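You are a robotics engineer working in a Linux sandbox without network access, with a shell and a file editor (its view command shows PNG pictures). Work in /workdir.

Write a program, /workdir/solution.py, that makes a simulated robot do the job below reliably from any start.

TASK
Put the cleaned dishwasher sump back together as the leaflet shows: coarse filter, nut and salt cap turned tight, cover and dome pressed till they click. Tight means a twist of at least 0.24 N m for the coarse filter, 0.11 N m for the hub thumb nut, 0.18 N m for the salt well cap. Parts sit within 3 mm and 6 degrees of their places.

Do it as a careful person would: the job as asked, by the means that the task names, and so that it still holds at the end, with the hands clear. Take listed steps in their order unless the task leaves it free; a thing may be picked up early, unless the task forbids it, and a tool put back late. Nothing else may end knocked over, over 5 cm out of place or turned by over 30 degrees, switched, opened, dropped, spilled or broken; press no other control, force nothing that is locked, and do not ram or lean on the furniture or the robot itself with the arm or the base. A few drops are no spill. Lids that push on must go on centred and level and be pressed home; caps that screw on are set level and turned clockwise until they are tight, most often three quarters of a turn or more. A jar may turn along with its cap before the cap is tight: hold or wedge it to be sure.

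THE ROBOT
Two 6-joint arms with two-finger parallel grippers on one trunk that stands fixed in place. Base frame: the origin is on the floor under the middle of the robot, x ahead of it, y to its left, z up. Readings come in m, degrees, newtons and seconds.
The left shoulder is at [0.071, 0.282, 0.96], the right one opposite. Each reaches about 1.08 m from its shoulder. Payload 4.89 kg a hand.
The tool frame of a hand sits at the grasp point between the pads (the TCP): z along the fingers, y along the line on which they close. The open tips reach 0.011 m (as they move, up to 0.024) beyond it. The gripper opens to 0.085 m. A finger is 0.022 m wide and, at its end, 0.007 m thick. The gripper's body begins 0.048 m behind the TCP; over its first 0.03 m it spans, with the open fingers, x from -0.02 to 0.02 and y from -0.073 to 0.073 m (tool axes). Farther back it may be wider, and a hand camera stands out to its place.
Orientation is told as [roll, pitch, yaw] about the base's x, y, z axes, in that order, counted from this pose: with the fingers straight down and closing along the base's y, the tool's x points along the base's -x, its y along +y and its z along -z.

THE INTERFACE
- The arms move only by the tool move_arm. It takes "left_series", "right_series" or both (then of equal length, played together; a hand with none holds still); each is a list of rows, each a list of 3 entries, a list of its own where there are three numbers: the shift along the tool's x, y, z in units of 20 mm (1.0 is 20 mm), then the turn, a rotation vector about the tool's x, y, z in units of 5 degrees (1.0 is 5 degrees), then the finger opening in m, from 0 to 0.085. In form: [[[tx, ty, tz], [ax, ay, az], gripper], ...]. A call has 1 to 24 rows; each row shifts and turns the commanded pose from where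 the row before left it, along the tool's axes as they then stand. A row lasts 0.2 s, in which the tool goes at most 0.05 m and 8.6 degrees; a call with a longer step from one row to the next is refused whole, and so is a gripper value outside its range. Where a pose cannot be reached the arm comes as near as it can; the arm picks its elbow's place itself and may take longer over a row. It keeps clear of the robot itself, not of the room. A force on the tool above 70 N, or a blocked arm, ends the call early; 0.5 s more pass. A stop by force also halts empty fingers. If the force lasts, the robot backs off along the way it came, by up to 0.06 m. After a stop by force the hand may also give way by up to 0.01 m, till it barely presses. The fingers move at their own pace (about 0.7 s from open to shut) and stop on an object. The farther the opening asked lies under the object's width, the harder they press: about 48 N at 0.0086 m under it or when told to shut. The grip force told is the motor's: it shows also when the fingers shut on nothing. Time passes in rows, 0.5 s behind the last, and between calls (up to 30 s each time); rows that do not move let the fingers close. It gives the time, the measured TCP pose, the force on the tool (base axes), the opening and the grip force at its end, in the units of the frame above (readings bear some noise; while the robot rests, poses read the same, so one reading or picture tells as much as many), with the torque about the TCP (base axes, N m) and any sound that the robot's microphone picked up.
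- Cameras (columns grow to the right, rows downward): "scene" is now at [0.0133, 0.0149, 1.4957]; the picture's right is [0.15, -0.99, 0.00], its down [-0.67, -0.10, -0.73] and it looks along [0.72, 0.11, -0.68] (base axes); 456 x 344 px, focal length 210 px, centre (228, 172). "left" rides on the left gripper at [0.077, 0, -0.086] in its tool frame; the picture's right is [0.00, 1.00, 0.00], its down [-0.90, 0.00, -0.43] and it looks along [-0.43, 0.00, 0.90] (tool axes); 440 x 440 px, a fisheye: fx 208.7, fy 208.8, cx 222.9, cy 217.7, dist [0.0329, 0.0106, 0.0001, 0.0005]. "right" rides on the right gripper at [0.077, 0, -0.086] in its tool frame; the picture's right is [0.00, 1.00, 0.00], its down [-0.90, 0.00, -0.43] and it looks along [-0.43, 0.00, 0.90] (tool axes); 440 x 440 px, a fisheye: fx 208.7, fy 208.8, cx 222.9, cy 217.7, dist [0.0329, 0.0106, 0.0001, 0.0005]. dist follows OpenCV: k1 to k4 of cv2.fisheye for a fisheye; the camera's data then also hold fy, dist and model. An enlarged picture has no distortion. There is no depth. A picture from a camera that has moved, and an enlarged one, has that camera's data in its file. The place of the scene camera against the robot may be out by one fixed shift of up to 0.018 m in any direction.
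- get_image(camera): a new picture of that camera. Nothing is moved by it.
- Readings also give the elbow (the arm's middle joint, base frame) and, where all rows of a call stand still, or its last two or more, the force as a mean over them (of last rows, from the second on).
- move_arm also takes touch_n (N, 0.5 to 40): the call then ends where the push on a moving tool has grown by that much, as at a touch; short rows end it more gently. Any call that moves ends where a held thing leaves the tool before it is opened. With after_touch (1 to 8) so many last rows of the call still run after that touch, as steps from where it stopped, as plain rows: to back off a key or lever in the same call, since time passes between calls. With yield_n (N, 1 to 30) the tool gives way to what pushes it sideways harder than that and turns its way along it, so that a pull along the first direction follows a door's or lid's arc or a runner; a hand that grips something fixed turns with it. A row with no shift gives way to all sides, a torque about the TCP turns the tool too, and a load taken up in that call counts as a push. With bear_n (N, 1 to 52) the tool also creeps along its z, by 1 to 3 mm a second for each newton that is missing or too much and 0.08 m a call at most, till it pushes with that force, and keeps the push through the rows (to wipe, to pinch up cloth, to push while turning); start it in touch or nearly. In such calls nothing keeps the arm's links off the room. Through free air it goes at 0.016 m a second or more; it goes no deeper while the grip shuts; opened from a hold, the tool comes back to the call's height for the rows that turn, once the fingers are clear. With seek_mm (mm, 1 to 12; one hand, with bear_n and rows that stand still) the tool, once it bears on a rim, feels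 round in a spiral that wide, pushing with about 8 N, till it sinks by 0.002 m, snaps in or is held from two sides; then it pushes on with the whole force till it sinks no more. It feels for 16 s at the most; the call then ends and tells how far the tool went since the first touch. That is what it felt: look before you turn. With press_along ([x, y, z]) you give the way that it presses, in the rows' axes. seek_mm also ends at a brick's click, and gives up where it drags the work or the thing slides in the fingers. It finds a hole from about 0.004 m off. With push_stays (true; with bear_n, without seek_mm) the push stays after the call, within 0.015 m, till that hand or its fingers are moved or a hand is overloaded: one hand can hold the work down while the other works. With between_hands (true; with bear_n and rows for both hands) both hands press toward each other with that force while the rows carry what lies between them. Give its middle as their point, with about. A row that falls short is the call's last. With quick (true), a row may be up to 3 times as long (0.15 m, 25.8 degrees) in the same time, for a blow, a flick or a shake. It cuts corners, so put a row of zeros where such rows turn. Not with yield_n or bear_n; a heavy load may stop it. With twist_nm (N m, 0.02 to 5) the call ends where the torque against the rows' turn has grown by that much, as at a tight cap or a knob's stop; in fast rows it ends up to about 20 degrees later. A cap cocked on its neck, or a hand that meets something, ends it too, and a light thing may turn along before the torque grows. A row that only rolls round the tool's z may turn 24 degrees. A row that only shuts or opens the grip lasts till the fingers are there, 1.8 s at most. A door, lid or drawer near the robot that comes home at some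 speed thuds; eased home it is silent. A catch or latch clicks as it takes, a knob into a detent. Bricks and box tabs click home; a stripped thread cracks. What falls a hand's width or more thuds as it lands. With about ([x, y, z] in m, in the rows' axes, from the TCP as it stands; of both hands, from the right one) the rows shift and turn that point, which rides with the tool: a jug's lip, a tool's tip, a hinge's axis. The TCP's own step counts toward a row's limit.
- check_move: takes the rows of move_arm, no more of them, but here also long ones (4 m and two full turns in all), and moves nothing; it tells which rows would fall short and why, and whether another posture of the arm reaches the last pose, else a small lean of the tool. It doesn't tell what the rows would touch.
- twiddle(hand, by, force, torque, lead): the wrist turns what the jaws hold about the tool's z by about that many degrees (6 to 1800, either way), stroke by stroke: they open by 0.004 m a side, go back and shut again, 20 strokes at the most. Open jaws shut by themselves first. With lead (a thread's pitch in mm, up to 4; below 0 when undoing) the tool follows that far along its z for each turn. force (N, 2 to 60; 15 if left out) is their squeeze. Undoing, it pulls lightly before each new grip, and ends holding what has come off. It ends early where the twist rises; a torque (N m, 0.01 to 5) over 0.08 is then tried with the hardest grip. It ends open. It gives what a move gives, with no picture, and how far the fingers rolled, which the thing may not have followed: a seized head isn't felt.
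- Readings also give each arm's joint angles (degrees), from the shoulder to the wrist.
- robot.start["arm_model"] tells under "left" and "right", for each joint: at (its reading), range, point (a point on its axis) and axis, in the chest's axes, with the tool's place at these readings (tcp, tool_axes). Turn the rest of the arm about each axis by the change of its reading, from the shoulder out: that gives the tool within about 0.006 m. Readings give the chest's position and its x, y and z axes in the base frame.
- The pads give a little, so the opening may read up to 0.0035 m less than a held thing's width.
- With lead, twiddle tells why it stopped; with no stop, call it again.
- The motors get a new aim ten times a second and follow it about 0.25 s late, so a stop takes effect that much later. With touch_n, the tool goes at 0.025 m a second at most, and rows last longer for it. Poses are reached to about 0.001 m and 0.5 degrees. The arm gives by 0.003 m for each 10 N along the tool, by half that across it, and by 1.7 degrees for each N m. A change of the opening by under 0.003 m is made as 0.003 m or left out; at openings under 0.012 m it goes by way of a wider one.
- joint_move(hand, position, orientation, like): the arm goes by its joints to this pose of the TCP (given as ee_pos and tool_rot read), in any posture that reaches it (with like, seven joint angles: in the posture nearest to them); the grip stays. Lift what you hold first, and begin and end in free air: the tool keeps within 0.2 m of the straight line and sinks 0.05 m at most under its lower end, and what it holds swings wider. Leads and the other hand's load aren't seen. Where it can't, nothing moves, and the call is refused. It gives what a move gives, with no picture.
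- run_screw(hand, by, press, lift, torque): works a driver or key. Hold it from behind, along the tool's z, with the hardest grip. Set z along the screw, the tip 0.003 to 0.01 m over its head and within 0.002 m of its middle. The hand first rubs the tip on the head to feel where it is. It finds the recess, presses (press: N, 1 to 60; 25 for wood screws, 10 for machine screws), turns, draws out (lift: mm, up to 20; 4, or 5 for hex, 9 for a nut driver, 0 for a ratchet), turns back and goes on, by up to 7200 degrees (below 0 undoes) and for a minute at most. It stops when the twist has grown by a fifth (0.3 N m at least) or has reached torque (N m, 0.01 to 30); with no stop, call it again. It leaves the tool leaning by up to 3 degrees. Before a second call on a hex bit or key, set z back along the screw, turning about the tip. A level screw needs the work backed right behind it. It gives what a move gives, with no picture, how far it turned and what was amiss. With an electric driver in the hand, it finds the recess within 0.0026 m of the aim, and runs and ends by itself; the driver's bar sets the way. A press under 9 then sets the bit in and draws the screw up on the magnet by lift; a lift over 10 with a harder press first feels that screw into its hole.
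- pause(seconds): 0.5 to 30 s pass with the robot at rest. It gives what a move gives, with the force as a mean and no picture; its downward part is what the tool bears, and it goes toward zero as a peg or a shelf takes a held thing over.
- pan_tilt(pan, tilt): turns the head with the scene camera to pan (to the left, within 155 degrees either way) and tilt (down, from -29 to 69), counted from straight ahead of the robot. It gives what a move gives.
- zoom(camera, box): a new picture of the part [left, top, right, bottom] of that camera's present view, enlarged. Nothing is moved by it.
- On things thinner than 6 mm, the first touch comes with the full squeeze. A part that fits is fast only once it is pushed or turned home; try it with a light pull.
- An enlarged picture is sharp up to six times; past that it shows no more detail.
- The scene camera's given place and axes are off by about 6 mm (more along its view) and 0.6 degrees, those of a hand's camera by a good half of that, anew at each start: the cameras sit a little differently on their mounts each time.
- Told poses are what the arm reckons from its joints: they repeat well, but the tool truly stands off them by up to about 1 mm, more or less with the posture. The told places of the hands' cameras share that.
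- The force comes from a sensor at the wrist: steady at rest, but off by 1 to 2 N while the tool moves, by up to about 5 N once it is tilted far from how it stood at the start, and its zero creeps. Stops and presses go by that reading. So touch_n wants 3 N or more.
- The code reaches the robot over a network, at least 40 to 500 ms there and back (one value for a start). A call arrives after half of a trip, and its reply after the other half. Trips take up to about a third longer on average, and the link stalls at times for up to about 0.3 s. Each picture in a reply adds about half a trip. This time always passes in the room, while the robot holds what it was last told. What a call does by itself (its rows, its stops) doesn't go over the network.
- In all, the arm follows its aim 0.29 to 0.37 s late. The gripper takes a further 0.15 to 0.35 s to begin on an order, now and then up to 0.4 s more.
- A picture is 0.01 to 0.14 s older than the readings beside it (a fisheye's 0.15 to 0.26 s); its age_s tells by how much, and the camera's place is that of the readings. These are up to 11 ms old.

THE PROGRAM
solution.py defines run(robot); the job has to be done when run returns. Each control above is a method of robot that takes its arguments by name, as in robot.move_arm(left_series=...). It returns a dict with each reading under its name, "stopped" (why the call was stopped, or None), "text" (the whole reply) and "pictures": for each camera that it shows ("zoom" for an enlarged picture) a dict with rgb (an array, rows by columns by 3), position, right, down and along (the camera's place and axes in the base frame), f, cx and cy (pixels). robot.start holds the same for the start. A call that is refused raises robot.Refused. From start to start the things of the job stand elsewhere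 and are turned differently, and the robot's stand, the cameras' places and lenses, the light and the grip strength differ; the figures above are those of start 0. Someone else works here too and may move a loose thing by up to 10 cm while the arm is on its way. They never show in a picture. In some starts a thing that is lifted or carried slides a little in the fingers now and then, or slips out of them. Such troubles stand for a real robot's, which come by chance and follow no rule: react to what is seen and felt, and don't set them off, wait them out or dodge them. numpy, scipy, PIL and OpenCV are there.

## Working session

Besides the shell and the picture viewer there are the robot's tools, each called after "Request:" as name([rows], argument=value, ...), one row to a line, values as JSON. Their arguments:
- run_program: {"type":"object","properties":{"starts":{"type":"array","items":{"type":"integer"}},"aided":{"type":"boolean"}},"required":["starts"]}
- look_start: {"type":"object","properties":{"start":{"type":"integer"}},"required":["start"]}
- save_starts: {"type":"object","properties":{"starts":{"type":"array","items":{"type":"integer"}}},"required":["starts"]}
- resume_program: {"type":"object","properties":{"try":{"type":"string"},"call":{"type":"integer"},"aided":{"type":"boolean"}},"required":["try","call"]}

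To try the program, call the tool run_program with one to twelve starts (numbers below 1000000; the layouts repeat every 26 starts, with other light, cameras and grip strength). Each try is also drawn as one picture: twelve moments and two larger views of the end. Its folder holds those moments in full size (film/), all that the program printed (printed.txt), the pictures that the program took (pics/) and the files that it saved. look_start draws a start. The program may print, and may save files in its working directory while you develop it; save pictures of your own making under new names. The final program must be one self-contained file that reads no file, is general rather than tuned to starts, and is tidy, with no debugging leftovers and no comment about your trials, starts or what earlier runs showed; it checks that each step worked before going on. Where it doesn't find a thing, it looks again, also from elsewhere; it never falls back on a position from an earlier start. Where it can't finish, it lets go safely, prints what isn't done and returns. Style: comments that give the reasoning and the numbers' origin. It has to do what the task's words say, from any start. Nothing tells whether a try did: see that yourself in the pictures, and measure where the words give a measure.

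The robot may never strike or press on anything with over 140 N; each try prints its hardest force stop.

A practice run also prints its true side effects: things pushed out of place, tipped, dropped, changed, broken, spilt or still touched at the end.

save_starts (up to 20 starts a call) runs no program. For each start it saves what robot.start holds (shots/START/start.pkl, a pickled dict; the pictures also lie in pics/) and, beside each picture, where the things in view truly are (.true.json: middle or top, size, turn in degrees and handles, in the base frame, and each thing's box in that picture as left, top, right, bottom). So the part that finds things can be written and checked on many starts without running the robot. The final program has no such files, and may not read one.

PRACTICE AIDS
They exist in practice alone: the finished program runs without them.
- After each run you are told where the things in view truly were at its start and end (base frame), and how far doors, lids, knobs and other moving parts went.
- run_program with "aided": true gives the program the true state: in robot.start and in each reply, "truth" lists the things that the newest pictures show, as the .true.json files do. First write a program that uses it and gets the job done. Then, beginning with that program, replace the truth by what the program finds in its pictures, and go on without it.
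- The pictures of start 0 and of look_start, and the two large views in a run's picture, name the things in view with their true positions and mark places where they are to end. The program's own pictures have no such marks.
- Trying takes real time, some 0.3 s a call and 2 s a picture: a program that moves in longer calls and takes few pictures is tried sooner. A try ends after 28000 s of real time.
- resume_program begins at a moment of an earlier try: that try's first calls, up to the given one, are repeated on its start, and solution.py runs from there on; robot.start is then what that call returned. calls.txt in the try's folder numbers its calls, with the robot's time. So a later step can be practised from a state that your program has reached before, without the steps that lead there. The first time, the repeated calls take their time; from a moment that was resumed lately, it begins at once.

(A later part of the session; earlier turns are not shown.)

```bash
cd /workdir; cat src/a_geometry.py src/b_models.py
```

```text
"""Puts the dishwasher sump back together in the leaflet's order.

Every thing has a small model (tubes and boxes, measured from enlarged
pictures). The models are found in the hand cameras' pictures by their edges
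and colours, and they also serve to keep hands and arms off the room. For each
part the program looks, plans a grasp that works both where the part lies and
at its seat (setting it down in between if there is none), looks at the part in
the fingers and at the pan, feels the part home, and looks at the result.

Poses are 4 x 4 matrices in the base frame, in metres; most helpers also take
whole arrays of them. Models are written in millimetres, angles in degrees.
"""
import itertools
import math
from contextlib import suppress
from dataclasses import dataclass

import cv2
import numpy as np
from scipy.spatial.transform import Rotation

MM = 1e-3
UP = np.array([0.0, 0.0, 1.0])
RANDOM = np.random.default_rng(0)


class Trouble(Exception):
    """A step did not work out; whoever catches this looks again or gives up."""


# ------------------------------------------------------------------ geometry

def frame(rotation=np.eye(3), position=np.zeros(3)):
    rotation, position = np.asarray(rotation), np.asarray(position)
    pose = np.zeros(np.broadcast_shapes(rotation.shape[:-2], position.shape[:-1]) + (4, 4))
    pose[..., :3, :3], pose[..., :3, 3], pose[..., 3, 3] = rotation, position, 1
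    return pose


def shift(x=0.0, y=0.0, z=0.0):
    return frame(position=np.stack(np.broadcast_arrays(x, y, z), -1))


def turn(axis, degrees):
    """A turn about the x, y or z axis."""
    angle = np.radians(degrees)
    i, j = {"x": (1, 2), "y": (2, 0), "z": (0, 1)}[axis]
    pose = np.tile(np.eye(4), np.shape(angle) + (1, 1))
    pose[..., i, i] = pose[..., j, j] = np.cos(angle)
    pose[..., j, i], pose[..., i, j] = np.sin(angle), -np.sin(angle)
    return pose


def inverse(pose):
    back = np.swapaxes(pose[..., :3, :3], -1, -2)
    return frame(back, -(back @ pose[..., :3, 3:])[..., 0])


def apply(pose, points):
    return points @ np.swapaxes(pose[..., :3, :3], -1, -2) + pose[..., None, :3, 3]


def nudged(pose, step):
    """The pose shifted by step[:3] and turned about its origin by step[3:] (radians, base axes)."""
    step = np.asarray(step, float)
    turned = Rotation.from_rotvec(step[..., 3:].reshape(-1, 3)).as_matrix().reshape(step.shape[:-1] + (3, 3))
    return frame(turned @ pose[..., :3, :3], pose[..., :3, 3] + step[..., :3])


def offset(start, end):
    """The step that nudges start onto end."""
    return np.r_[end[:3, 3] - start[:3, 3], Rotation.from_matrix(end[:3, :3] @ start[:3, :3].T).as_rotvec()]


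def raised(pose, height):
    return shift(z=height) @ pose


def unit(vector):
    return vector / (np.linalg.norm(vector, axis=-1, keepdims=True) + 1e-12)


def angle_between(a, b):
    return np.degrees(np.arccos(np.clip(np.sum(unit(a) * unit(b), -1), -1, 1)))


def tilt(pose):
    return angle_between(pose[..., :3, 2], UP)


def heading(pose):
    return math.degrees(math.atan2(pose[1, 0] - pose[0, 1], pose[0, 0] + pose[1, 1]))


def wrap(degrees):
    return (degrees + 180) % 360 - 180


def combine(*pose_sets):
    """Every product of one pose from each set, as one flat array."""
    poses = np.eye(4)[None]
    for others in pose_sets:
        poses = (poses[:, None] @ np.reshape(others, (1, -1, 4, 4))).reshape(-1, 4, 4)
    return poses


def grid(half_x, half_y, step):
    """Level shifts that cover a rectangle round the origin."""
    x, y = (np.arange(-round(half / step), round(half / step) + 1) * step for half in (half_x, half_y))
    return shift(*np.meshgrid(x, y)).reshape(-1, 4, 4)


# -------------------------------------------------------------------- shapes

class Shape:
    """Upright tubes and boxes, added or cut away in turn, with the edges that pictures show of them.

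    An edge's weight says how surely it shows. Top edges always do; upright
    faces mirror the board at a grazing view, so their edges count for less.
    """

    def __init__(self, spacing=2.5):
        self.spacing = spacing      # mm between edge points
        self.solids = []            # (is cut away, is a box, numbers in metres)
        self.walls = []             # round walls, whose outline depends on the view
        self.edges = np.zeros((0, 4, 3))  # point, tangent and the normals of the two faces
        self.weights = np.zeros(0)
        self.low, self.high = np.full(3, np.inf), np.full(3, -np.inf)

    def _edge(self, weight, points, *directions):
        if weight:
            self.edges = np.r_[self.edges, np.stack(np.broadcast_arrays(points * MM, *directions), 1)]
            self.weights = np.r_[self.weights, np.full(len(points), weight)]

    def _solid(self, cut, is_box, numbers, low, high):
        self.solids.append((cut, is_box, np.array(numbers, float) * MM))
        if not cut:
            self.low = np.minimum(self.low, np.array(low) * MM)
            self.high = np.maximum(self.high, np.array(high) * MM)

    def circle(self, radius, z, weight, at=(0, 0), outward=1, upward=1):
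        angles = np.linspace(0, 2 * np.pi, max(12, round(2 * np.pi * radius / self.spacing)), endpoint=False)
        out = np.stack([np.cos(angles), np.sin(angles), 0 * angles], 1)
        self._edge(weight, out * radius + [*at, z], np.cross(UP, out), outward * out, upward * UP)
        return self

    def line(self, start, end, weight, normal, other=UP):
        along = np.subtract(end, start)
        count = max(2, round(np.linalg.norm(along) / self.spacing))
        self._edge(weight, start + np.outer((np.arange(count) + 0.5) / count, along), unit(along), normal, other)
        return self

    def tube(self, radius, z0, z1, bore=0, at=(0, 0), top=1.0, side=0.5, foot=0.5, bevel=0):
        self._solid(False, False, [*at, bore, radius, z0, z1],
                    [at[0] - radius, at[1] - radius, z0], [at[0] + radius, at[1] + radius, z1])
        if side:
            self.walls.append((np.array([*at, radius, z0, z1 - 1.5 * bevel]) * MM, side))
        self.circle(radius - bevel, z1, top, at).circle(radius, z0, foot, at, upward=-1)
        if bevel:
            self.circle(radius, z1 - 1.5 * bevel, top, at)
        if bore:
            self.circle(bore, z1, top, at, outward=-1).circle(bore, z0, foot, at, outward=-1, upward=-1)
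        return self

    def hole(self, radius, z0, z1, at=(0, 0), top=1.0, foot=0.5):
        self._solid(True, False, [*at, 0, radius, z0, z1 + 1], None, None)
        return self.circle(radius, z1, top, at, outward=-1).circle(radius, z0, foot, at, outward=-1, upward=-1)

    def box(self, x0, x1, y0, y1, z0, z1, top=0.0, side=0.0, foot=0.0, cut=False):
        self._solid(cut, True, [x0, y0, z0, x1, y1, z1 + 50 * cut], [x0, y0, z0], [x1, y1, z1])
        corners = [(x0, y0), (x1, y0), (x1, y1), (x0, y1)]
        normals = np.array([[0, -1, 0], [1, 0, 0], [0, 1, 0], [-1, 0, 0]]) * (-1 if cut else 1)
        for i in range(4):
            a, b = corners[i], corners[(i + 1) % 4]
            self.line((*a, z1), (*b, z1), top, normals[i])
            self.line((*a, z0), (*b, z0), foot, normals[i], -UP)
            self.line((*a, z0), (*a, z1), side, normals[i], normals[i - 1])
        return self

    @property
    def middle(self):
        return (self.low + self.high) / 2

    @property
    def radius(self):
        return np.linalg.norm(self.high - self.low) / 2

    def distance(self, points):
        """Signed distance from the surface, in the shape's own frame."""
        result = np.full(points.shape[:-1], np.inf)
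        for cut, is_box, n in self.solids:
            if is_box:
                a, b, c = (np.maximum(n[i] - points[..., i], points[..., i] - n[i + 3]) for i in range(3))
            else:
                r = np.hypot(points[..., 0] - n[0], points[..., 1] - n[1])
                a, b = r - n[3], n[2] - r if n[2] else r - n[3] - 1
                c = np.maximum(n[4] - points[..., 2], points[..., 2] - n[5])
            outside = np.sqrt(np.maximum(a, 0) ** 2 + np.maximum(b, 0) ** 2 + np.maximum(c, 0) ** 2)
            d = outside + np.minimum(np.maximum(np.maximum(a, b), c), 0)
            result = np.maximum(result, -d) if cut else np.minimum(result, d)
        return result

    def outline(self, eyes, every=1):
        """Edge points, tangents and weights as seen from each eye; what faces away weighs nothing."""
        edges = self.edges[::every]
        facing = (eyes @ edges[:, 2].T > np.sum(edges[:, 0] * edges[:, 2], 1)) \
            | (eyes @ edges[:, 3].T > np.sum(edges[:, 0] * edges[:, 3], 1))
        points = [np.broadcast_to(edges[:, 0], (len(eyes), len(edges), 3))]
        tangents, weights = [edges[:, 1]], [facing * self.weights[::every]]
        for (x, y, radius, z0, z1), weight in self.walls:
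            count = max(1, round((z1 - z0) / MM / self.spacing / every))
            dx, dy = eyes[:, :1] - x, eyes[:, 1:2] - y
            away = np.hypot(dx, dy)
            for sign in (1, -1):
                angle = np.arctan2(dy, dx) + sign * np.arccos(np.minimum(radius / (away + 1e-9), 1))
                z = z0 + (z1 - z0) * (np.arange(count) + 0.5) / count
                points.append(np.stack(np.broadcast_arrays(x + radius * np.cos(angle),
                                                           y + radius * np.sin(angle), z), -1))
                tangents.append(np.tile(UP, (count, 1)))
                # Seen nearly from above, a wall shrinks to nothing in the picture.
                weights.append(np.tile(weight * np.clip((away - radius) / np.linalg.norm(eyes, axis=1)[:, None],
                                                        0, 1), count))
        return np.concatenate(points, 1), np.concatenate(tangents), np.concatenate(weights, 1)


class Thing:
    """A shape with its pose (None while unknown) and the points at which its colour shows."""

    def __init__(self, name, shape, pose=None, colour=None, core=None):
        self.name, self.shape, self.pose, self.colour, self.core = name, shape, pose, colour, core

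    def centre(self, pose=None):
        return apply(self.pose if pose is None else pose, self.shape.middle[None])[..., 0, :]

    def distance(self, points, reach):
        """Distance of points in the base frame; those clearly beyond reach just get infinity."""
        own = apply(inverse(self.pose), points)
        near = np.max(np.maximum(self.shape.low - own, own - self.shape.high), -1) < reach
        result = np.full(near.shape, np.inf)
        if near.any():
            result[near] = self.shape.distance(own[near])
        return result


def ring_of_points(radius, z, count=8):
    return apply(turn("z", np.arange(count) * 360 / count), np.array([[radius, 0, z]]) * MM)[:, 0]


# -------------------------------------------------------------------- models
# All sizes come from fitting these shapes to enlarged pictures taken from
# several sides; they are good to about 0.2 mm. A model's origin is under its
# middle, on the face that it stands on.

DECK = 60.0
PUMP, FILTER, SALT = (-85.2, -47.1), (-18.1, -47.1), (95.1, -50.2)
HUB, FLOAT, FEED = (-0.1, 45.0), (100.1, 60.1), (-126.3, 86.1)


def make_pan():
    shape = Shape(spacing=4)
    shape.box(-148.7, 148.7, -108.6, 108.6, 0, 65.5, top=0.7)
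    shape.box(-146.2, 146.2, -106.1, 106.1, DECK, 65.5, top=0.7, foot=0.3, cut=True)
    shape.box(-125.1, 24.9, -92.2, -2.0, 35.5, DECK, top=1.0, foot=0.3, cut=True)
    shape.tube(15.6, 35.5, 39.8, at=PUMP, side=0, foot=0).hole(13.4, 26, 39.8, at=PUMP)
    shape.hole(26.5, 8, 35.5, at=FILTER)
    shape.tube(23.2, DECK, 80.1, bore=19.1, at=SALT, side=0, foot=0)
    shape.tube(13.8, DECK, 90.1, at=HUB, foot=0).tube(7.9, 90.1, 127.3, at=HUB, bevel=1.4)
    shape.tube(18.4, DECK, 63.9, bore=16.5, at=FLOAT, side=0, foot=0).tube(3.9, DECK, 83.1, at=FLOAT, foot=0)
    shape.tube(14.0, DECK, 78, at=FEED, side=0, foot=0).hole(11.0, DECK - 3, 78, at=FEED, foot=0)
    shape.box(-100, 100, 108, 134, 0, 45)   # somewhere here the drain stub stands out
    return Thing("sump pan", shape, colour="grey", core=apply(grid(0.12, 0.08, 0.08), np.array([[0, 0, 0.05]]))[:, 0])


def make_holder():
    """The wooden ring on the board in which the feed pipe may stand."""
    return Thing("holder", Shape(spacing=2).tube(14, 0, 13, bore=11), colour="wood",
                 core=np.r_[ring_of_points(12.5, 13), ring_of_points(3, 0, 4)])


def make_board():
    shape = Shape(spacing=15).box(-205, 205, -400, 400, -9, 0, top=1.0)
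    core = np.array([[x, y, 0] for x in (-185, 0, 185) for y in (-380, -250, 250, 380)]) * MM
    return Thing("board", shape, colour="wood", core=core)


@dataclass
class Grip:
    """Where a part may be held: two opposite faces, or a round wall, between heights z0 and z1 (mm)."""
    width: float
    z0: float
    z1: float
    at: tuple = (0, 0)
    spins: tuple = (0,)     # directions of the fingers that differ despite the part's symmetry


class Part(Thing):
    """A loose part, with its seat in the pan's frame and the way it is fastened there."""

    def __init__(self, name, colour, shape, core, grips, seat, entry, symmetry=24, lying=90,
                 reversible=False, short=0, click=False, twist=0, soft=False):
        super().__init__(name, shape, colour=colour, core=core)
        self.grips = grips
        self.seat = shift(*np.array(seat) * MM)
        self.entry = entry * MM         # how far above its seat it first meets something
        self.spins = turn("z", np.arange(symmetry) * 360 / symmetry)
        self.round = symmetry > 2
        self.lying = lying              # its tilt when it lies on its side
        self.reversible = reversible    # the same either way up
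        self.short = short * MM         # it is let go this far above its seat: on its thread, its catch or for the fingers
        self.click, self.twist, self.soft = click, twist, soft
        self.fast = not (click or twist)
        self.seated = False


def make_parts():
    """The parts in the order of the leaflet's steps."""
    def lid(radius, height):
        shape = Shape().tube(radius, 0, height, top=0.6, bevel=1)
        return shape.circle(radius - 2.5, 0, 1.0, outward=0, upward=-1)   # its hollow shows from below only

    valve = Shape(spacing=1.7).tube(9.6, 0, 2.5, top=0, side=0).tube(11.4, 2.5, 6.8, top=0.7, side=1, foot=0.2)
    valve.tube(5.3, 6.8, 21.2, side=1, foot=0.2)

    sieve = Shape(spacing=4).box(-79, 79, -49, 49, 6, 10, top=1.0).box(-73, 73, -43, 43, 0, 6)
    sieve.hole(27.2, -1, 10, at=(32, 0), foot=0).box(-25.2, -14.6, -15.4, 15.4, 10, 24.2, top=0.7, side=0.5)

    fine = Shape().tube(24.9, 0, 5, bore=22.3, top=0).tube(24.5, 5, 54.3, bore=23, top=0, side=0.3, foot=0)
    fine.tube(25.5, 54.3, 66.3, bore=23)

    # The grip fin may stand at any angle, so it is a plain drum without edges.
    coarse = Shape().tube(20.1, 0, 5.9, side=1, foot=1).tube(19.4, 5.9, 49.7, top=0, foot=0, side=1)
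    coarse.tube(26, 49.7, 57.7, side=1, foot=1).tube(19, 57.7, 69.7, top=0, side=0, foot=0)

    spray = Shape(spacing=3).tube(20, 0, 15, bore=9, side=0, foot=0.2)
    for end in (1, -1):
        for x0, x1, half in ((15, 55, 14), (55, 113, 12.5)):
            spray.box(*sorted((end * x0, end * x1)), -half, half, 0, 11)
        for side in (1, -1):
            spray.line((end * 24, side * 13.9, 10.9), (end * 100, side * 10.4, 10.9), 0.6, (0, side, 0))
        spray.line((end * 112.6, -5, 10.9), (end * 112.6, 5, 10.9), 0.6, (end, 0, 0))

    def along_x(xs, y, z):
        return np.array([[x, side * y, z] for x in xs for side in (1, -1)]) * MM

    return [
        Part("check valve", "red", valve, np.r_[ring_of_points(8, 4), ring_of_points(2, 17, 4)], [Grip(11.2, 9, 21)],
             (*PUMP, 26), entry=14, lying=108, short=3),
        Part("pump cover", "white", lid(19.6, 15.5), np.r_[ring_of_points(15, 14), ring_of_points(4, 14, 4)],
             [Grip(39.2, 3, 14.5)], (*PUMP, 35.5), entry=10, short=3, click=True),
        Part("sump sieve", "steel", sieve, along_x((-70, -45, -5, 70), 40, 9),
             [Grip(10.6, 11, 24, (-20, 0), (90, 270)), Grip(30.8, 11, 24, (-20, 0), (0, 180))],
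             (FILTER[0] - 32, FILTER[1], DECK - 6), entry=6, symmetry=1, lying=None),
        Part("fine filter", "white", fine, ring_of_points(24.2, 65, 12), [Grip(51, 52, 66)],
             (*FILTER, 8), entry=56),
        Part("coarse filter", "dark", coarse, np.r_[ring_of_points(21, 54), ring_of_points(12, 3, 4)],
             [Grip(52.4, 49.7, 57.7)], (*FILTER, 24.2), entry=50, lying=83, twist=0.24, short=4.5),
        Part("feed pipe", "grey", Shape().tube(8.9, 0, 19, top=0).tube(12, 19, 70.2, side=1).hole(6.1, 20, 70.2, foot=0),
             np.r_[ring_of_points(9, 69), ring_of_points(4, 50, 4)], [Grip(24, 52, 70)],
             (*FEED, DECK), entry=18),
        # The seal is soft, so it is taken by its wall; the inner finger stays above the neck.
        Part("salt seal", "dark", Shape().tube(28.9, 0, 8, bore=25.1), ring_of_points(27, 6, 12),
             [Grip(6.4, 0, 8, (0, 25.8), (0, 180))], (*SALT, DECK), entry=20, reversible=True, short=18, soft=True),
        Part("float", "orange", Shape().tube(15, 0, 15.7, bore=5.9), ring_of_points(11, 14), [Grip(30, 4, 15.7)],
             (*FLOAT, DECK), entry=23, reversible=True),
        Part("salt well cap", "green", lid(29, 19), ring_of_points(20, 17), [Grip(57.6, 3, 18)],
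             (*SALT, 68), entry=12, twist=0.18, short=6.5),
        Part("float dome", "white", lid(22.3, 29.3), np.r_[ring_of_points(18, 27), ring_of_points(4, 27, 4)],
             [Grip(44.6, 13, 27.5)], (*FLOAT, DECK), entry=23, short=3, click=True),
        Part("bearing ring", "yellow", Shape(spacing=2).tube(16, 0, 8.1, bore=9.6), ring_of_points(13, 7),
             [Grip(32, 0, 8.1)], (*HUB, 90.1), entry=37, reversible=True),
        Part("spray arm", "steel", spray, along_x((-95, -60, -15, 15, 60, 95), 5, 10),
             [Grip(40, 2, 15, spins=(0, 12, 24, 156, 168))], (*HUB, 98.2), entry=29, symmetry=2, lying=None),
        Part("hub thumb nut", "blue", lid(16, 18), ring_of_points(10, 16), [Grip(31.5, 3, 17)],
             (*HUB, 114), entry=13, twist=0.11, short=6),
    ]


TABLE_TOP = 0.74    # first guess for the search; the pan's fit then gives the board's true height
BOARD_TOP = TABLE_TOP + 9 * MM


def make_room(board):
    """The furniture round the board, measured against the middle of the board's top."""
    def block(name, *limits):
        return Thing(name, Shape().box(*limits), board)

    return [block("table", -225, 500, -900, 650, -700, -9), block("leaflet", 245, 450, -300, 350, -9, 260),
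            block("wall", -2000, 1000, 870, 1000, -800, 2000)]


def make_screen():
    """The wall screen over the left elbow. Its origin is the lower front corner of its white face.

    The left forearm tends to hide its lower edge, so it is measured by its slanted front edge alone.
    """
    shape = Shape(spacing=6).box(-17, 917, -33, -3, -19, 620).line((0, 0, 30), (0, 0, 300), 1.0, (0, 1, 0))
    return Thing("screen", shape, colour="white", core=np.array([[9, 0, z] for z in range(60, 300, 30)]) * MM)


# Where to look for it, seen from the board: it leans 20 degrees toward the robot.
SCREEN_NEAR = shift(-0.561, 0.398, 0.628) @ turn("z", 156) @ turn("x", -20)
```

```bash
cd /workdir; cat src/c_vision.py src/d_body.py
```

```text
# -------------------------------------------------------------------- vision

# Colours as (log R/G, log B/G), with the camera's cast taken out.
HUES = {"red": (0.85, -0.05), "orange": (0.55, -0.45), "yellow": (0.18, -0.8),
        "green": (-0.5, -0.2), "blue": (-0.35, 0.4)}
WOOD = np.array([0.11, -0.19])
DIRECTIONS = 8      # edge directions that the search tells apart


class View:
    """An enlarged picture of a hand camera: a plain pinhole picture without distortion."""

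    def __init__(self, picture, arm):
        self.arm, self.tool, self.gap = arm, arm.pose, arm.gap
        self.told = frame(np.stack([picture[k] for k in ("right", "down", "along")], 1), picture["position"])
        self.focal = np.array([picture["f"], picture.get("fy", picture["f"])])
        self.middle = np.array([picture["cx"], picture["cy"]]) - 0.5
        self.rgb = picture["rgb"]
        self._cache = {}

    def _kept(self, key, make):
        if key not in self._cache:
            self._cache[key] = make()
        return self._cache[key]

    @property
    def camera(self):
        return self.told @ self.arm.mount

    @property
    def image(self):
        """Logarithms make an edge as strong in the shade as in the light."""
        return self._kept("image", lambda: cv2.GaussianBlur(np.log(self.rgb.astype(np.float32) + 15), (0, 0), 0.8))

    def pixels(self, local):
        return local[..., :2] / np.maximum(local[..., 2:], 0.01) * self.focal + self.middle

    def project(self, points):
        return self.pixels(apply(inverse(self.camera), points))

    def scale(self, point):
        """Pixels per metre at that point."""
        return self.focal[0] / max(apply(inverse(self.camera), point[None])[0, 2], 0.05)

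    def lookup(self, uv):
        """Rows and columns of the pixels, and whether they lie in the picture and beside the fingers."""
        def unhidden():
            mask = np.zeros(self.rgb.shape[:2], np.uint8)
            mask[4:-4, 4:-4] = 1
            for corners in finger_boxes(self.gap):
                hull = cv2.convexHull(self.project(apply(self.tool, corners)).round().astype(np.int32))
                cv2.fillConvexPoly(mask, hull, 0)
            return mask.astype(bool)

        mask = self._kept("mask", unhidden)
        column, row = (np.clip(uv[..., i] + 0.5, 0, mask.shape[1 - i] - 1).astype(np.int32) for i in (0, 1))
        return row, column, mask[row, column]

    @property
    def grain(self):
        """The usual gradient on plain surfaces, which an edge has to stand out from."""
        def measure():
            return float(np.percentile(np.linalg.norm(np.diff(self.image[::3], axis=1), axis=2), 40)) / math.sqrt(3)
        return self._kept("grain", measure)

    def edge_map(self, reach):
        """Per pixel and direction: how clearly such an edge runs within reach (pixels).

        What answers in every direction, like mesh or print, is taken off.
        """
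        def make():
            image = cv2.GaussianBlur(self.image, (0, 0), 0.7)
            gx, gy = cv2.Sobel(image, -1, 1, 0) / 8, cv2.Sobel(image, -1, 0, 1) / 8
            xx, yy, xy = (gx * gx).mean(2), (gy * gy).mean(2), (gx * gy).mean(2)
            energy = np.hypot(xx - yy, 2 * xy)
            strength = energy / (energy + (2 * self.grain + 0.008) ** 2)
            normal = 0.5 * np.arctan2(2 * xy, xx - yy)
            disc = cv2.getStructuringElement(cv2.MORPH_ELLIPSE, (2 * radius + 1,) * 2)
            layers = [strength * np.sin(normal - i * np.pi / DIRECTIONS) ** 8 for i in range(DIRECTIONS)]
            layers = np.stack([cv2.GaussianBlur(cv2.dilate(a, disc), (0, 0), 0.5 * radius + 0.5) for a in layers], -1)
            return np.clip((layers - 0.6 * np.roll(layers, DIRECTIONS // 2, -1)) * 255, 0, 255).astype(np.uint8)

        radius = min((1, 2, 3, 5, 8, 12, 18), key=lambda r: abs(math.log(r / reach)))
        return self._kept(("edges", radius), make)

    def colour_map(self, colour):
        """Per pixel: how well it has that colour, from 0 to 1."""
        def make():
            image = cv2.GaussianBlur(self.image, (0, 0), 1.0)
            chroma = image[..., [0, 2]] - image[..., 1:2] - self.arm.cast
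            light = image.mean(2) - np.median(image[::4, ::4].mean(2))
            if colour in HUES:
                hue = np.array(HUES[colour])
                off_hue = angle_between(chroma, hue)
                match = ramp(np.linalg.norm(chroma, axis=2) / np.linalg.norm(hue), 0.35, 0.55) * ramp(off_hue, 24, 14)
            elif colour == "wood":
                match = ramp(np.linalg.norm(chroma - WOOD, axis=2), 0.16, 0.08)
            else:
                match = ramp(chroma[..., 0] - chroma[..., 1], 0.22, 0.12) * ramp(np.linalg.norm(chroma, axis=2), 0.3, 0.2)
                if colour == "dark":
                    match *= ramp(light, 0.1, -0.3)
                elif colour == "white":
                    match *= ramp(light, -0.4, -0.1)
            return (match * 255).astype(np.uint8)

        return self._kept(("colour", colour), make)

    def forget(self):
        self._cache = {}


def ramp(value, zero_at, one_at):
    return np.clip((value - zero_at) / (one_at - zero_at), 0, 1)


def share(matches, weights, directions):
    """The weight of the matches, less by as much as they favour one direction (radians) in the picture.

    A true outline matches all round; a chance one only lies along some straight edges.
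    """
    hits = (matches * weights).sum(-1)
    mean = hits / (weights.sum(-1) + 1e-9)
    return hits - np.abs(((matches - mean[..., None]) * weights * np.exp(2j * directions)).sum(-1))


def colour_score(thing, poses, views):
    """How much of the thing would show its colour. Points inside it fall on it from any side."""
    hits, seen = np.zeros(len(poses)), np.zeros(len(poses))
    for view in views:
        row, column, ok = view.lookup(view.pixels(apply(inverse(view.camera) @ poses, thing.core)))
        hits += (view.colour_map(thing.colour)[row, column] * ok).sum(1) / 255
        seen += ok.sum(1)
    return hits / np.maximum(seen, 0.3 * len(thing.core))


def edge_score(thing, poses, views, reach):
    """How much of the thing's outline would lie within reach (m) of fitting edges."""
    shape = thing.shape
    every = max(1, len(shape.edges) // 110)
    hits, seen = np.zeros(len(poses)), np.zeros(len(poses))
    whole = np.full(len(poses), 1e-6)
    for view in views:
        relative = inverse(view.camera) @ poses
        centre = thing.centre(relative)
        margin = shape.radius * view.focal[0] / np.maximum(centre[:, 2:], 0.05)
        uv = view.pixels(centre)
        inside = np.flatnonzero(np.all((uv > -margin) & (uv < np.array(view.rgb.shape[1::-1]) + margin), 1))
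        if len(inside) == 0:
            continue
        edges = view.edge_map(reach * view.focal[0] / np.median(centre[inside, 2]).clip(0.05))
        for chunk in np.array_split(inside, len(inside) // 3000 + 1):
            pose = relative[chunk]
            points, tangents, weights = shape.outline(inverse(pose)[:, :3, 3], every)
            local, along = apply(pose, points), tangents @ np.swapaxes(pose[:, :3, :3], 1, 2)
            flat = along[..., :2] * local[..., 2:] - local[..., :2] * along[..., 2:]
            direction = np.arctan2(flat[..., 1], flat[..., 0]).astype(np.float32)
            row, column, ok = view.lookup(view.pixels(local))
            layer = np.round(direction * DIRECTIONS / np.pi).astype(int) % DIRECTIONS
            hits[chunk] += share(edges[row, column, layer] / 255, weights * ok, direction)
            seen[chunk] += (weights * ok).sum(1)
            whole[chunk] = np.maximum(whole[chunk], weights.sum(1))
    return hits / np.maximum(seen, 0.5 * whole)


def overlap(thing, poses, others):
    """How deep the thing would reach into the others."""
    points = np.r_[thing.shape.edges[::len(thing.shape.edges) // 24 + 1, 0], thing.core, [thing.shape.middle]]
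    depth = np.zeros(len(poses))
    for other in others:
        near = np.linalg.norm(thing.centre(poses) - other.centre(), axis=1) < thing.shape.radius + other.shape.radius
        depth[near] = np.maximum(depth[near], -other.distance(apply(poses[near], points), 0.0).min(1))
    return depth


def search(thing, poses, views, step, keep=3, lean=1.0, lift=1.0, others=()):
    """The best few distinct poses from a grid with that step, each narrowed down by random tries.

    lean and lift say how freely tilt and height may change on the way. None reaches into the other things.
    """
    def score(candidates, reach):
        return edge_score(thing, candidates, views, reach) * (0.3 + colour_score(thing, candidates, views))

    colours = colour_score(thing, poses, views)
    poses = poses[colours >= 0.5 * colours.max()]
    poses = poses[overlap(thing, poses, others) < step + 2 * MM]
    if len(poses) == 0:
        return []
    scores, best = score(poses, 0.6 * step), []
    probes = apply(poses, thing.shape.middle + np.array([[0, 0, 0], [0, 0, 0.03], [0.03, 0, 0]]))
    probes = probes[:, :2] if getattr(thing, "round", False) else probes
    while len(best) < keep and scores.max() > 0:
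        i = scores.argmax()
        best.append(poses[i])
        scores[np.linalg.norm(probes - probes[i], axis=2).max(1) < 2.5 * step] = 0
    if not best:
        return []
    middle = shift(*thing.shape.middle)
    best = np.array(best) @ middle
    spread = np.array([1, 1, 0.6 * lift, lean, lean, 1]) / np.r_[1, 1, 1, [thing.shape.radius] * 3]
    for size in 0.5 * step * np.array([1, 0.8, 0.6, 0.45, 0.3, 0.2]):
        steps = RANDOM.normal(size=(len(best), 150, 6)) * spread * size
        steps[:, 0] = 0
        tries = nudged(best[:, None], steps)
        scores = score((tries @ inverse(middle)).reshape(-1, 4, 4), max(size, 0.4 * MM)).reshape(len(best), -1)
        best = tries[np.arange(len(best)), scores.argmax(1)]
    return list(best[np.argsort(-scores.max(1))] @ inverse(middle))


def hidden(points, eye, things):
    """Which points have some thing between them and the eye."""
    rays, result = unit(eye - points), np.zeros(len(points), bool)
    for thing in things:
        back, shape = inverse(thing.pose), thing.shape
        start, way = apply(back, points), rays @ back[:3, :3].T + 1e-9
        ends = np.stack([(shape.low - start) / way, (shape.high - start) / way])
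        first, last = np.maximum(ends.min(0).max(1), 0.6 * MM), np.minimum(ends.max(0).min(1), 0.15)
        through = np.flatnonzero((last > first) & ~result)
        if len(through):
            depth = first[through, None] + (last - first)[through, None] * np.linspace(0, 1, 40) ** 1.5
            samples = start[through, None] + way[through, None] * depth[..., None]
            result[through] = shape.distance(samples).min(1) < -0.3 * MM
    return result


def edge_peaks(view, uv, normals, reach):
    """Along each normal: where the picture's edges lie (pixels from uv) and how far they stand out."""
    steps = np.arange(-reach - 1, reach + 1.01, 0.5)
    sideways = normals[:, ::-1] * [-1, 1]
    profile = 0
    for side in (-2, 0, 2):
        spots = (uv[:, None] + steps[:, None] * normals[:, None] + side * sideways[:, None]).astype(np.float32)
        profile = profile + cv2.remap(view.image, spots[..., 0], spots[..., 1], cv2.INTER_LINEAR,
                                      borderMode=cv2.BORDER_REPLICATE) / 3
    slope = np.linalg.norm(profile[:, 2:] - profile[:, :-2], axis=2) / math.sqrt(3)
    before, here, after = slope[:, :-2], slope[:, 1:-1], slope[:, 2:]
    peak = (here >= after) & (here > before)
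    between = 0.25 * (after - before) / np.maximum(2 * here - before - after, 1e-9)
    return steps[2:-2] + between * peak, np.clip(here - 1.5 * view.grain, 0, 0.05) * peak


@dataclass
class Fit:
    pose: np.ndarray
    quality: float              # the share of the visible outline that lies on edges, less for a wrong colour
    information: np.ndarray     # what the pictures alone say of the pose: the inverse of its covariance


def uncertainty(level, height, lean, spin, axes=np.eye(3)):
    """The information matrix for these spreads (mm and degrees) along and about the given axes."""
    both = np.kron(np.eye(2), axes)
    spreads = np.r_[np.array([level, level, height]) * MM, np.radians([lean, lean, spin])]
    return both @ np.diag(spreads ** -2.0) @ both.T


def fit(thing, pose, views, prior, around=None, others=(), widths=(1.2, 0.9, 0.7, 0.5, 0.4, 0.3, 0.3, 0.3)):
    """Draws the model's outline onto the nearest edges, in ever narrower bands (mm).

    prior is the information that holds the pose near `around` (or where it starts).
    """
    around = pose if around is None else around
    shape, visible = thing.shape, {}
    for width in widths:
        information, pull, matched, total = np.zeros((6, 6)), np.zeros(6), 0.0, 1e-6
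        for view in views:
            eye = view.camera[:3, 3]
            points, tangents, weights = shape.outline(apply(inverse(pose), eye[None]))
            points, tangents, weights = apply(pose, points[0]), tangents @ pose[:3, :3].T, weights[0]
            uv = view.project(points)
            if view not in visible:
                ok = (weights > 0) & view.lookup(uv)[2]
                ok[ok] = ~hidden(points[ok], eye, [Thing("", shape, pose), *others])
                visible[view] = ok
            ok = visible[view]
            if ok.sum() < 8:
                continue
            points, uv, weights = points[ok], uv[ok], weights[ok]
            normals = unit(view.project(points + 1e-4 * tangents[ok]) - uv)[:, ::-1] * [-1, 1]
            band = max(0.7, width * MM * view.scale(thing.centre(pose)))
            places, strengths = edge_peaks(view, uv, normals, math.ceil(3 * band))
            strengths = strengths * np.exp(-0.5 * (places / band) ** 2)
            found = strengths.sum(1)
            misses = (strengths * places).sum(1) / (found + 1e-9)
            matches = found / (found + 0.008)
            trust = weights * matches
            matched += share(matches, weights, np.arctan2(normals[:, 1], normals[:, 0]))
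            total += weights.sum()
            slopes = np.stack([((view.project(points + 1e-5 * axis) - uv) * normals).sum(1) / 1e-5
                               for axis in np.eye(3)], 1)
            slopes = np.c_[slopes, np.cross(points - pose[:3, 3], slopes)]
            # Neighbouring points share their errors: about every fifth counts as a new measurement.
            information += slopes.T @ (slopes * trust[:, None]) / band ** 2 / 5
            pull += slopes.T @ (trust * misses) / band ** 2 / 5
        pose = nudged(pose, np.linalg.solve(information + prior, 1.3 * pull + prior @ offset(pose, around)))
    colour = colour_score(thing, pose[None], views)[0] if thing.colour else 1
    return Fit(pose, matched / max(total, 0.2 * shape.weights.sum()) * float(ramp(colour, -0.2, 0.6)), information)


def best_fit(thing, poses, views, prior, **options):
    fits = [fit(thing, pose, views, prior, **options) for pose in poses]
    return max(fits, key=lambda f: f.quality, default=Fit(None, 0.0, None))


# ------------------------------------------------------------ arms and hands
# Link lengths, offsets and joint ranges are those of robot.start["arm_model"];
# the gripper's outline was measured in pictures from the other hand.

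FINGERS_DOWN = np.diag([-1.0, 1.0, -1.0, 1.0])
UPPER_ARM, FOREARM, WRIST_SIDE, WRIST_AHEAD, WRIST_TO_TCP = 0.425, 0.392, 0.134, 0.1, 0.242
# The elbow keeps a bend of 10 degrees, and each joint a few degrees of its range in hand.
JOINT_LOW = np.array([-168, -94, 10, -63, -167, -171])
JOINT_HIGH = np.array([168, 110, 160, 270, 167, 171])


def tip_reach(gap):
    """How far the fingertips stand beyond the TCP: they swing on links 57.5 mm long."""
    return math.sqrt(0.0575 ** 2 - (gap / 2 - 0.0055) ** 2) - 0.033


def finger_boxes(gap):
    """Corners (tool frame) of boxes that cover the fingers with a little to spare."""
    inner, tip = gap / 2 / MM, tip_reach(gap) / MM
    boxes = [((-12, 12), (inner - 0.7, inner + 9), (tip - 39, tip + 1)),
             ((-10, 10), (inner + 7, inner + 15), (tip - 45, tip - 5)),
             ((-21, 21), (inner - 1, inner + 35), (tip - 60, tip - 37)),
             ((-21, 21), (0, 78), (-70, -44))]
    return [np.array(list(itertools.product(*box))) * [1, side, 1] * MM for box in boxes for side in (1, -1)]


def hand_spheres(gap, play=0.0):
    """Spheres (x, y, z, radius) that cover the hand while each finger opens by `play` more."""
    inner, tip = gap / 2 / MM, tip_reach(gap) / MM
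    pad, back = inner + 7.5 + play / MM, inner + 14 + play / MM
    finger = [(x, y, tip, 0.7) for x in np.linspace(-11, 11, 7) for y in (inner + 0.7, (inner + pad) / 2, pad)]
    finger += [(x, y, tip - up, 0.7) for x in (-11, 0, 11) for y in (inner + 0.7, pad) for up in (6, 13, 21, 30)]
    finger += [(x, back, tip - up, 0.7) for x in (-8, 0, 8) for up in (6, 14, 24, 34)]
    finger += [(x, y, z, 13) for x in (-8, 8) for y, z in ((inner + 13, tip - 48), (back + 10, tip - 52))]
    finger += [(0, (back + 70) / 2, -50, 15), (0, 60, -66, 16), (0, 58, -82, 18), (0, 24, -70, 26)]
    body = [(0, 0, -70, 26), (0, 0, -120, 44), (0, 0, -155, 44), (0, 0, -190, 44),
            (81, 0, -98, 24), (-43, 0, -94, 22), (-43, 0, -110, 22)]
    return np.r_[finger, np.array(finger) * [1, -1, 1, 1], body] * MM


class Linkage:
    """Forward and inverse kinematics of one arm; joints are six angles in degrees."""

    def __init__(self, side):
        self.sign = 1 if side == "left" else -1
        self.shoulder = np.array([0.06, 0.42 * self.sign, 0.96])

    def frames(self, joints):
        """Frames at the shoulder, the elbow, the forearm's end, the wrist and the TCP."""
        s, q = self.sign, np.moveaxis(joints, -1, 0)
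        shoulder = shift(*self.shoulder) @ turn("z", -s * q[0]) @ turn("y", q[1])
        elbow = shoulder @ shift(z=UPPER_ARM) @ turn("y", q[2])
        end = elbow @ shift(z=FOREARM) @ turn("y", -q[3])
        wrist = end @ shift(WRIST_AHEAD, -s * WRIST_SIDE) @ turn("x", s * (q[4] - 90))
        return shoulder, elbow, end, wrist, wrist @ turn("z", s * q[5]) @ FINGERS_DOWN @ shift(z=WRIST_TO_TCP)

    def tool(self, joints):
        return self.frames(joints)[-1]

    def posture(self, joints):
        """Whether the arm reaches back over its shoulder, and whether its wrist is flipped."""
        wrist = self.frames(joints)[3][:3, 3] - self.shoulder
        return bool(wrist @ turn("z", -self.sign * joints[0])[:3, 0] < 0), bool(joints[4] < 0)

    def solve(self, tools, posture):
        """Joint angles for the tool poses in that posture, and which of them are within range."""
        s, (backward, flipped) = self.sign, posture
        wrist = tools[..., :3, 3] - WRIST_TO_TCP * tools[..., :3, 2] - self.shoulder
        away = np.hypot(wrist[..., 0], wrist[..., 1])
        aside = s * np.degrees(np.arcsin(np.minimum(WRIST_SIDE / away, 1)))
        azimuth = np.degrees(np.arctan2(wrist[..., 1], wrist[..., 0])) + (180 - aside if backward else aside)
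        m = turn("z", -azimuth) @ tools @ FINGERS_DOWN
        pitch = np.degrees(np.arctan2(m[..., 0, 2], m[..., 2, 2])) + 180 * flipped
        swing = np.degrees(np.arcsin(np.clip(-m[..., 1, 2], -1, 1)))
        roll = np.degrees(np.arctan2(m[..., 1, 0], m[..., 1, 1])) + 180 * flipped
        ahead = np.sqrt(np.maximum(away ** 2 - WRIST_SIDE ** 2, 0)) * (-1 if backward else 1) \
            - WRIST_AHEAD * np.cos(np.radians(pitch))
        above = wrist[..., 2] + WRIST_AHEAD * np.sin(np.radians(pitch))
        bend = np.arccos(np.clip((ahead ** 2 + above ** 2 - UPPER_ARM ** 2 - FOREARM ** 2)
                                 / (2 * UPPER_ARM * FOREARM), -1, 1))
        lift = np.degrees(np.arctan2(ahead, above)
                          - np.arctan2(FOREARM * np.sin(bend), UPPER_ARM + FOREARM * np.cos(bend)))
        joints = np.stack([wrap(-s * azimuth), lift, np.degrees(bend), wrap(lift + np.degrees(bend) - pitch - 105) + 105,
                           wrap(90 + s * (180 - swing if flipped else swing)), wrap(s * roll)], -1)
        # Near a straight wrist, or with the wrist over the shoulder, small steps need wild joint motion.
        regular = (np.abs(swing) < 70) & (away > WRIST_SIDE + 0.04)
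        return joints, regular & np.all((joints > JOINT_LOW) & (joints < JOINT_HIGH), -1)

    def spheres(self, joints):
        """Centres and radii of spheres that cover the arm from its upper arm to its wrist."""
        shoulder, elbow, end, wrist, _ = self.frames(joints)
        inward = -self.sign
        links = [(shoulder, [(0, 0.135 * inward, z, 0.056) for z in (0.15, 0.25, 0.35)]),
                 (elbow, [(0, y * inward, 0, 0.06) for y in (-0.003, 0.07, 0.15)]
                  + [(0, -0.003 * inward, z, r) for z, r in zip(np.arange(1, 12) * 0.032, (0.058, 0.055, 0.05, *[0.044] * 8))]),
                 (end, [(0, y * inward, 0, 0.05) for y in (-0.01, 0.06, 0.134)] + [(-0.03, 0.134 * inward, 0, 0.05)]),
                 (wrist, [(0, 0, 0.02, 0.05), (0, 0, -0.03, 0.05)])]
        centres = np.concatenate([apply(link, np.array(rows)[:, :3]) for link, rows in links], -2)
        return centres, np.array([row[3] for _, rows in links for row in rows])
```

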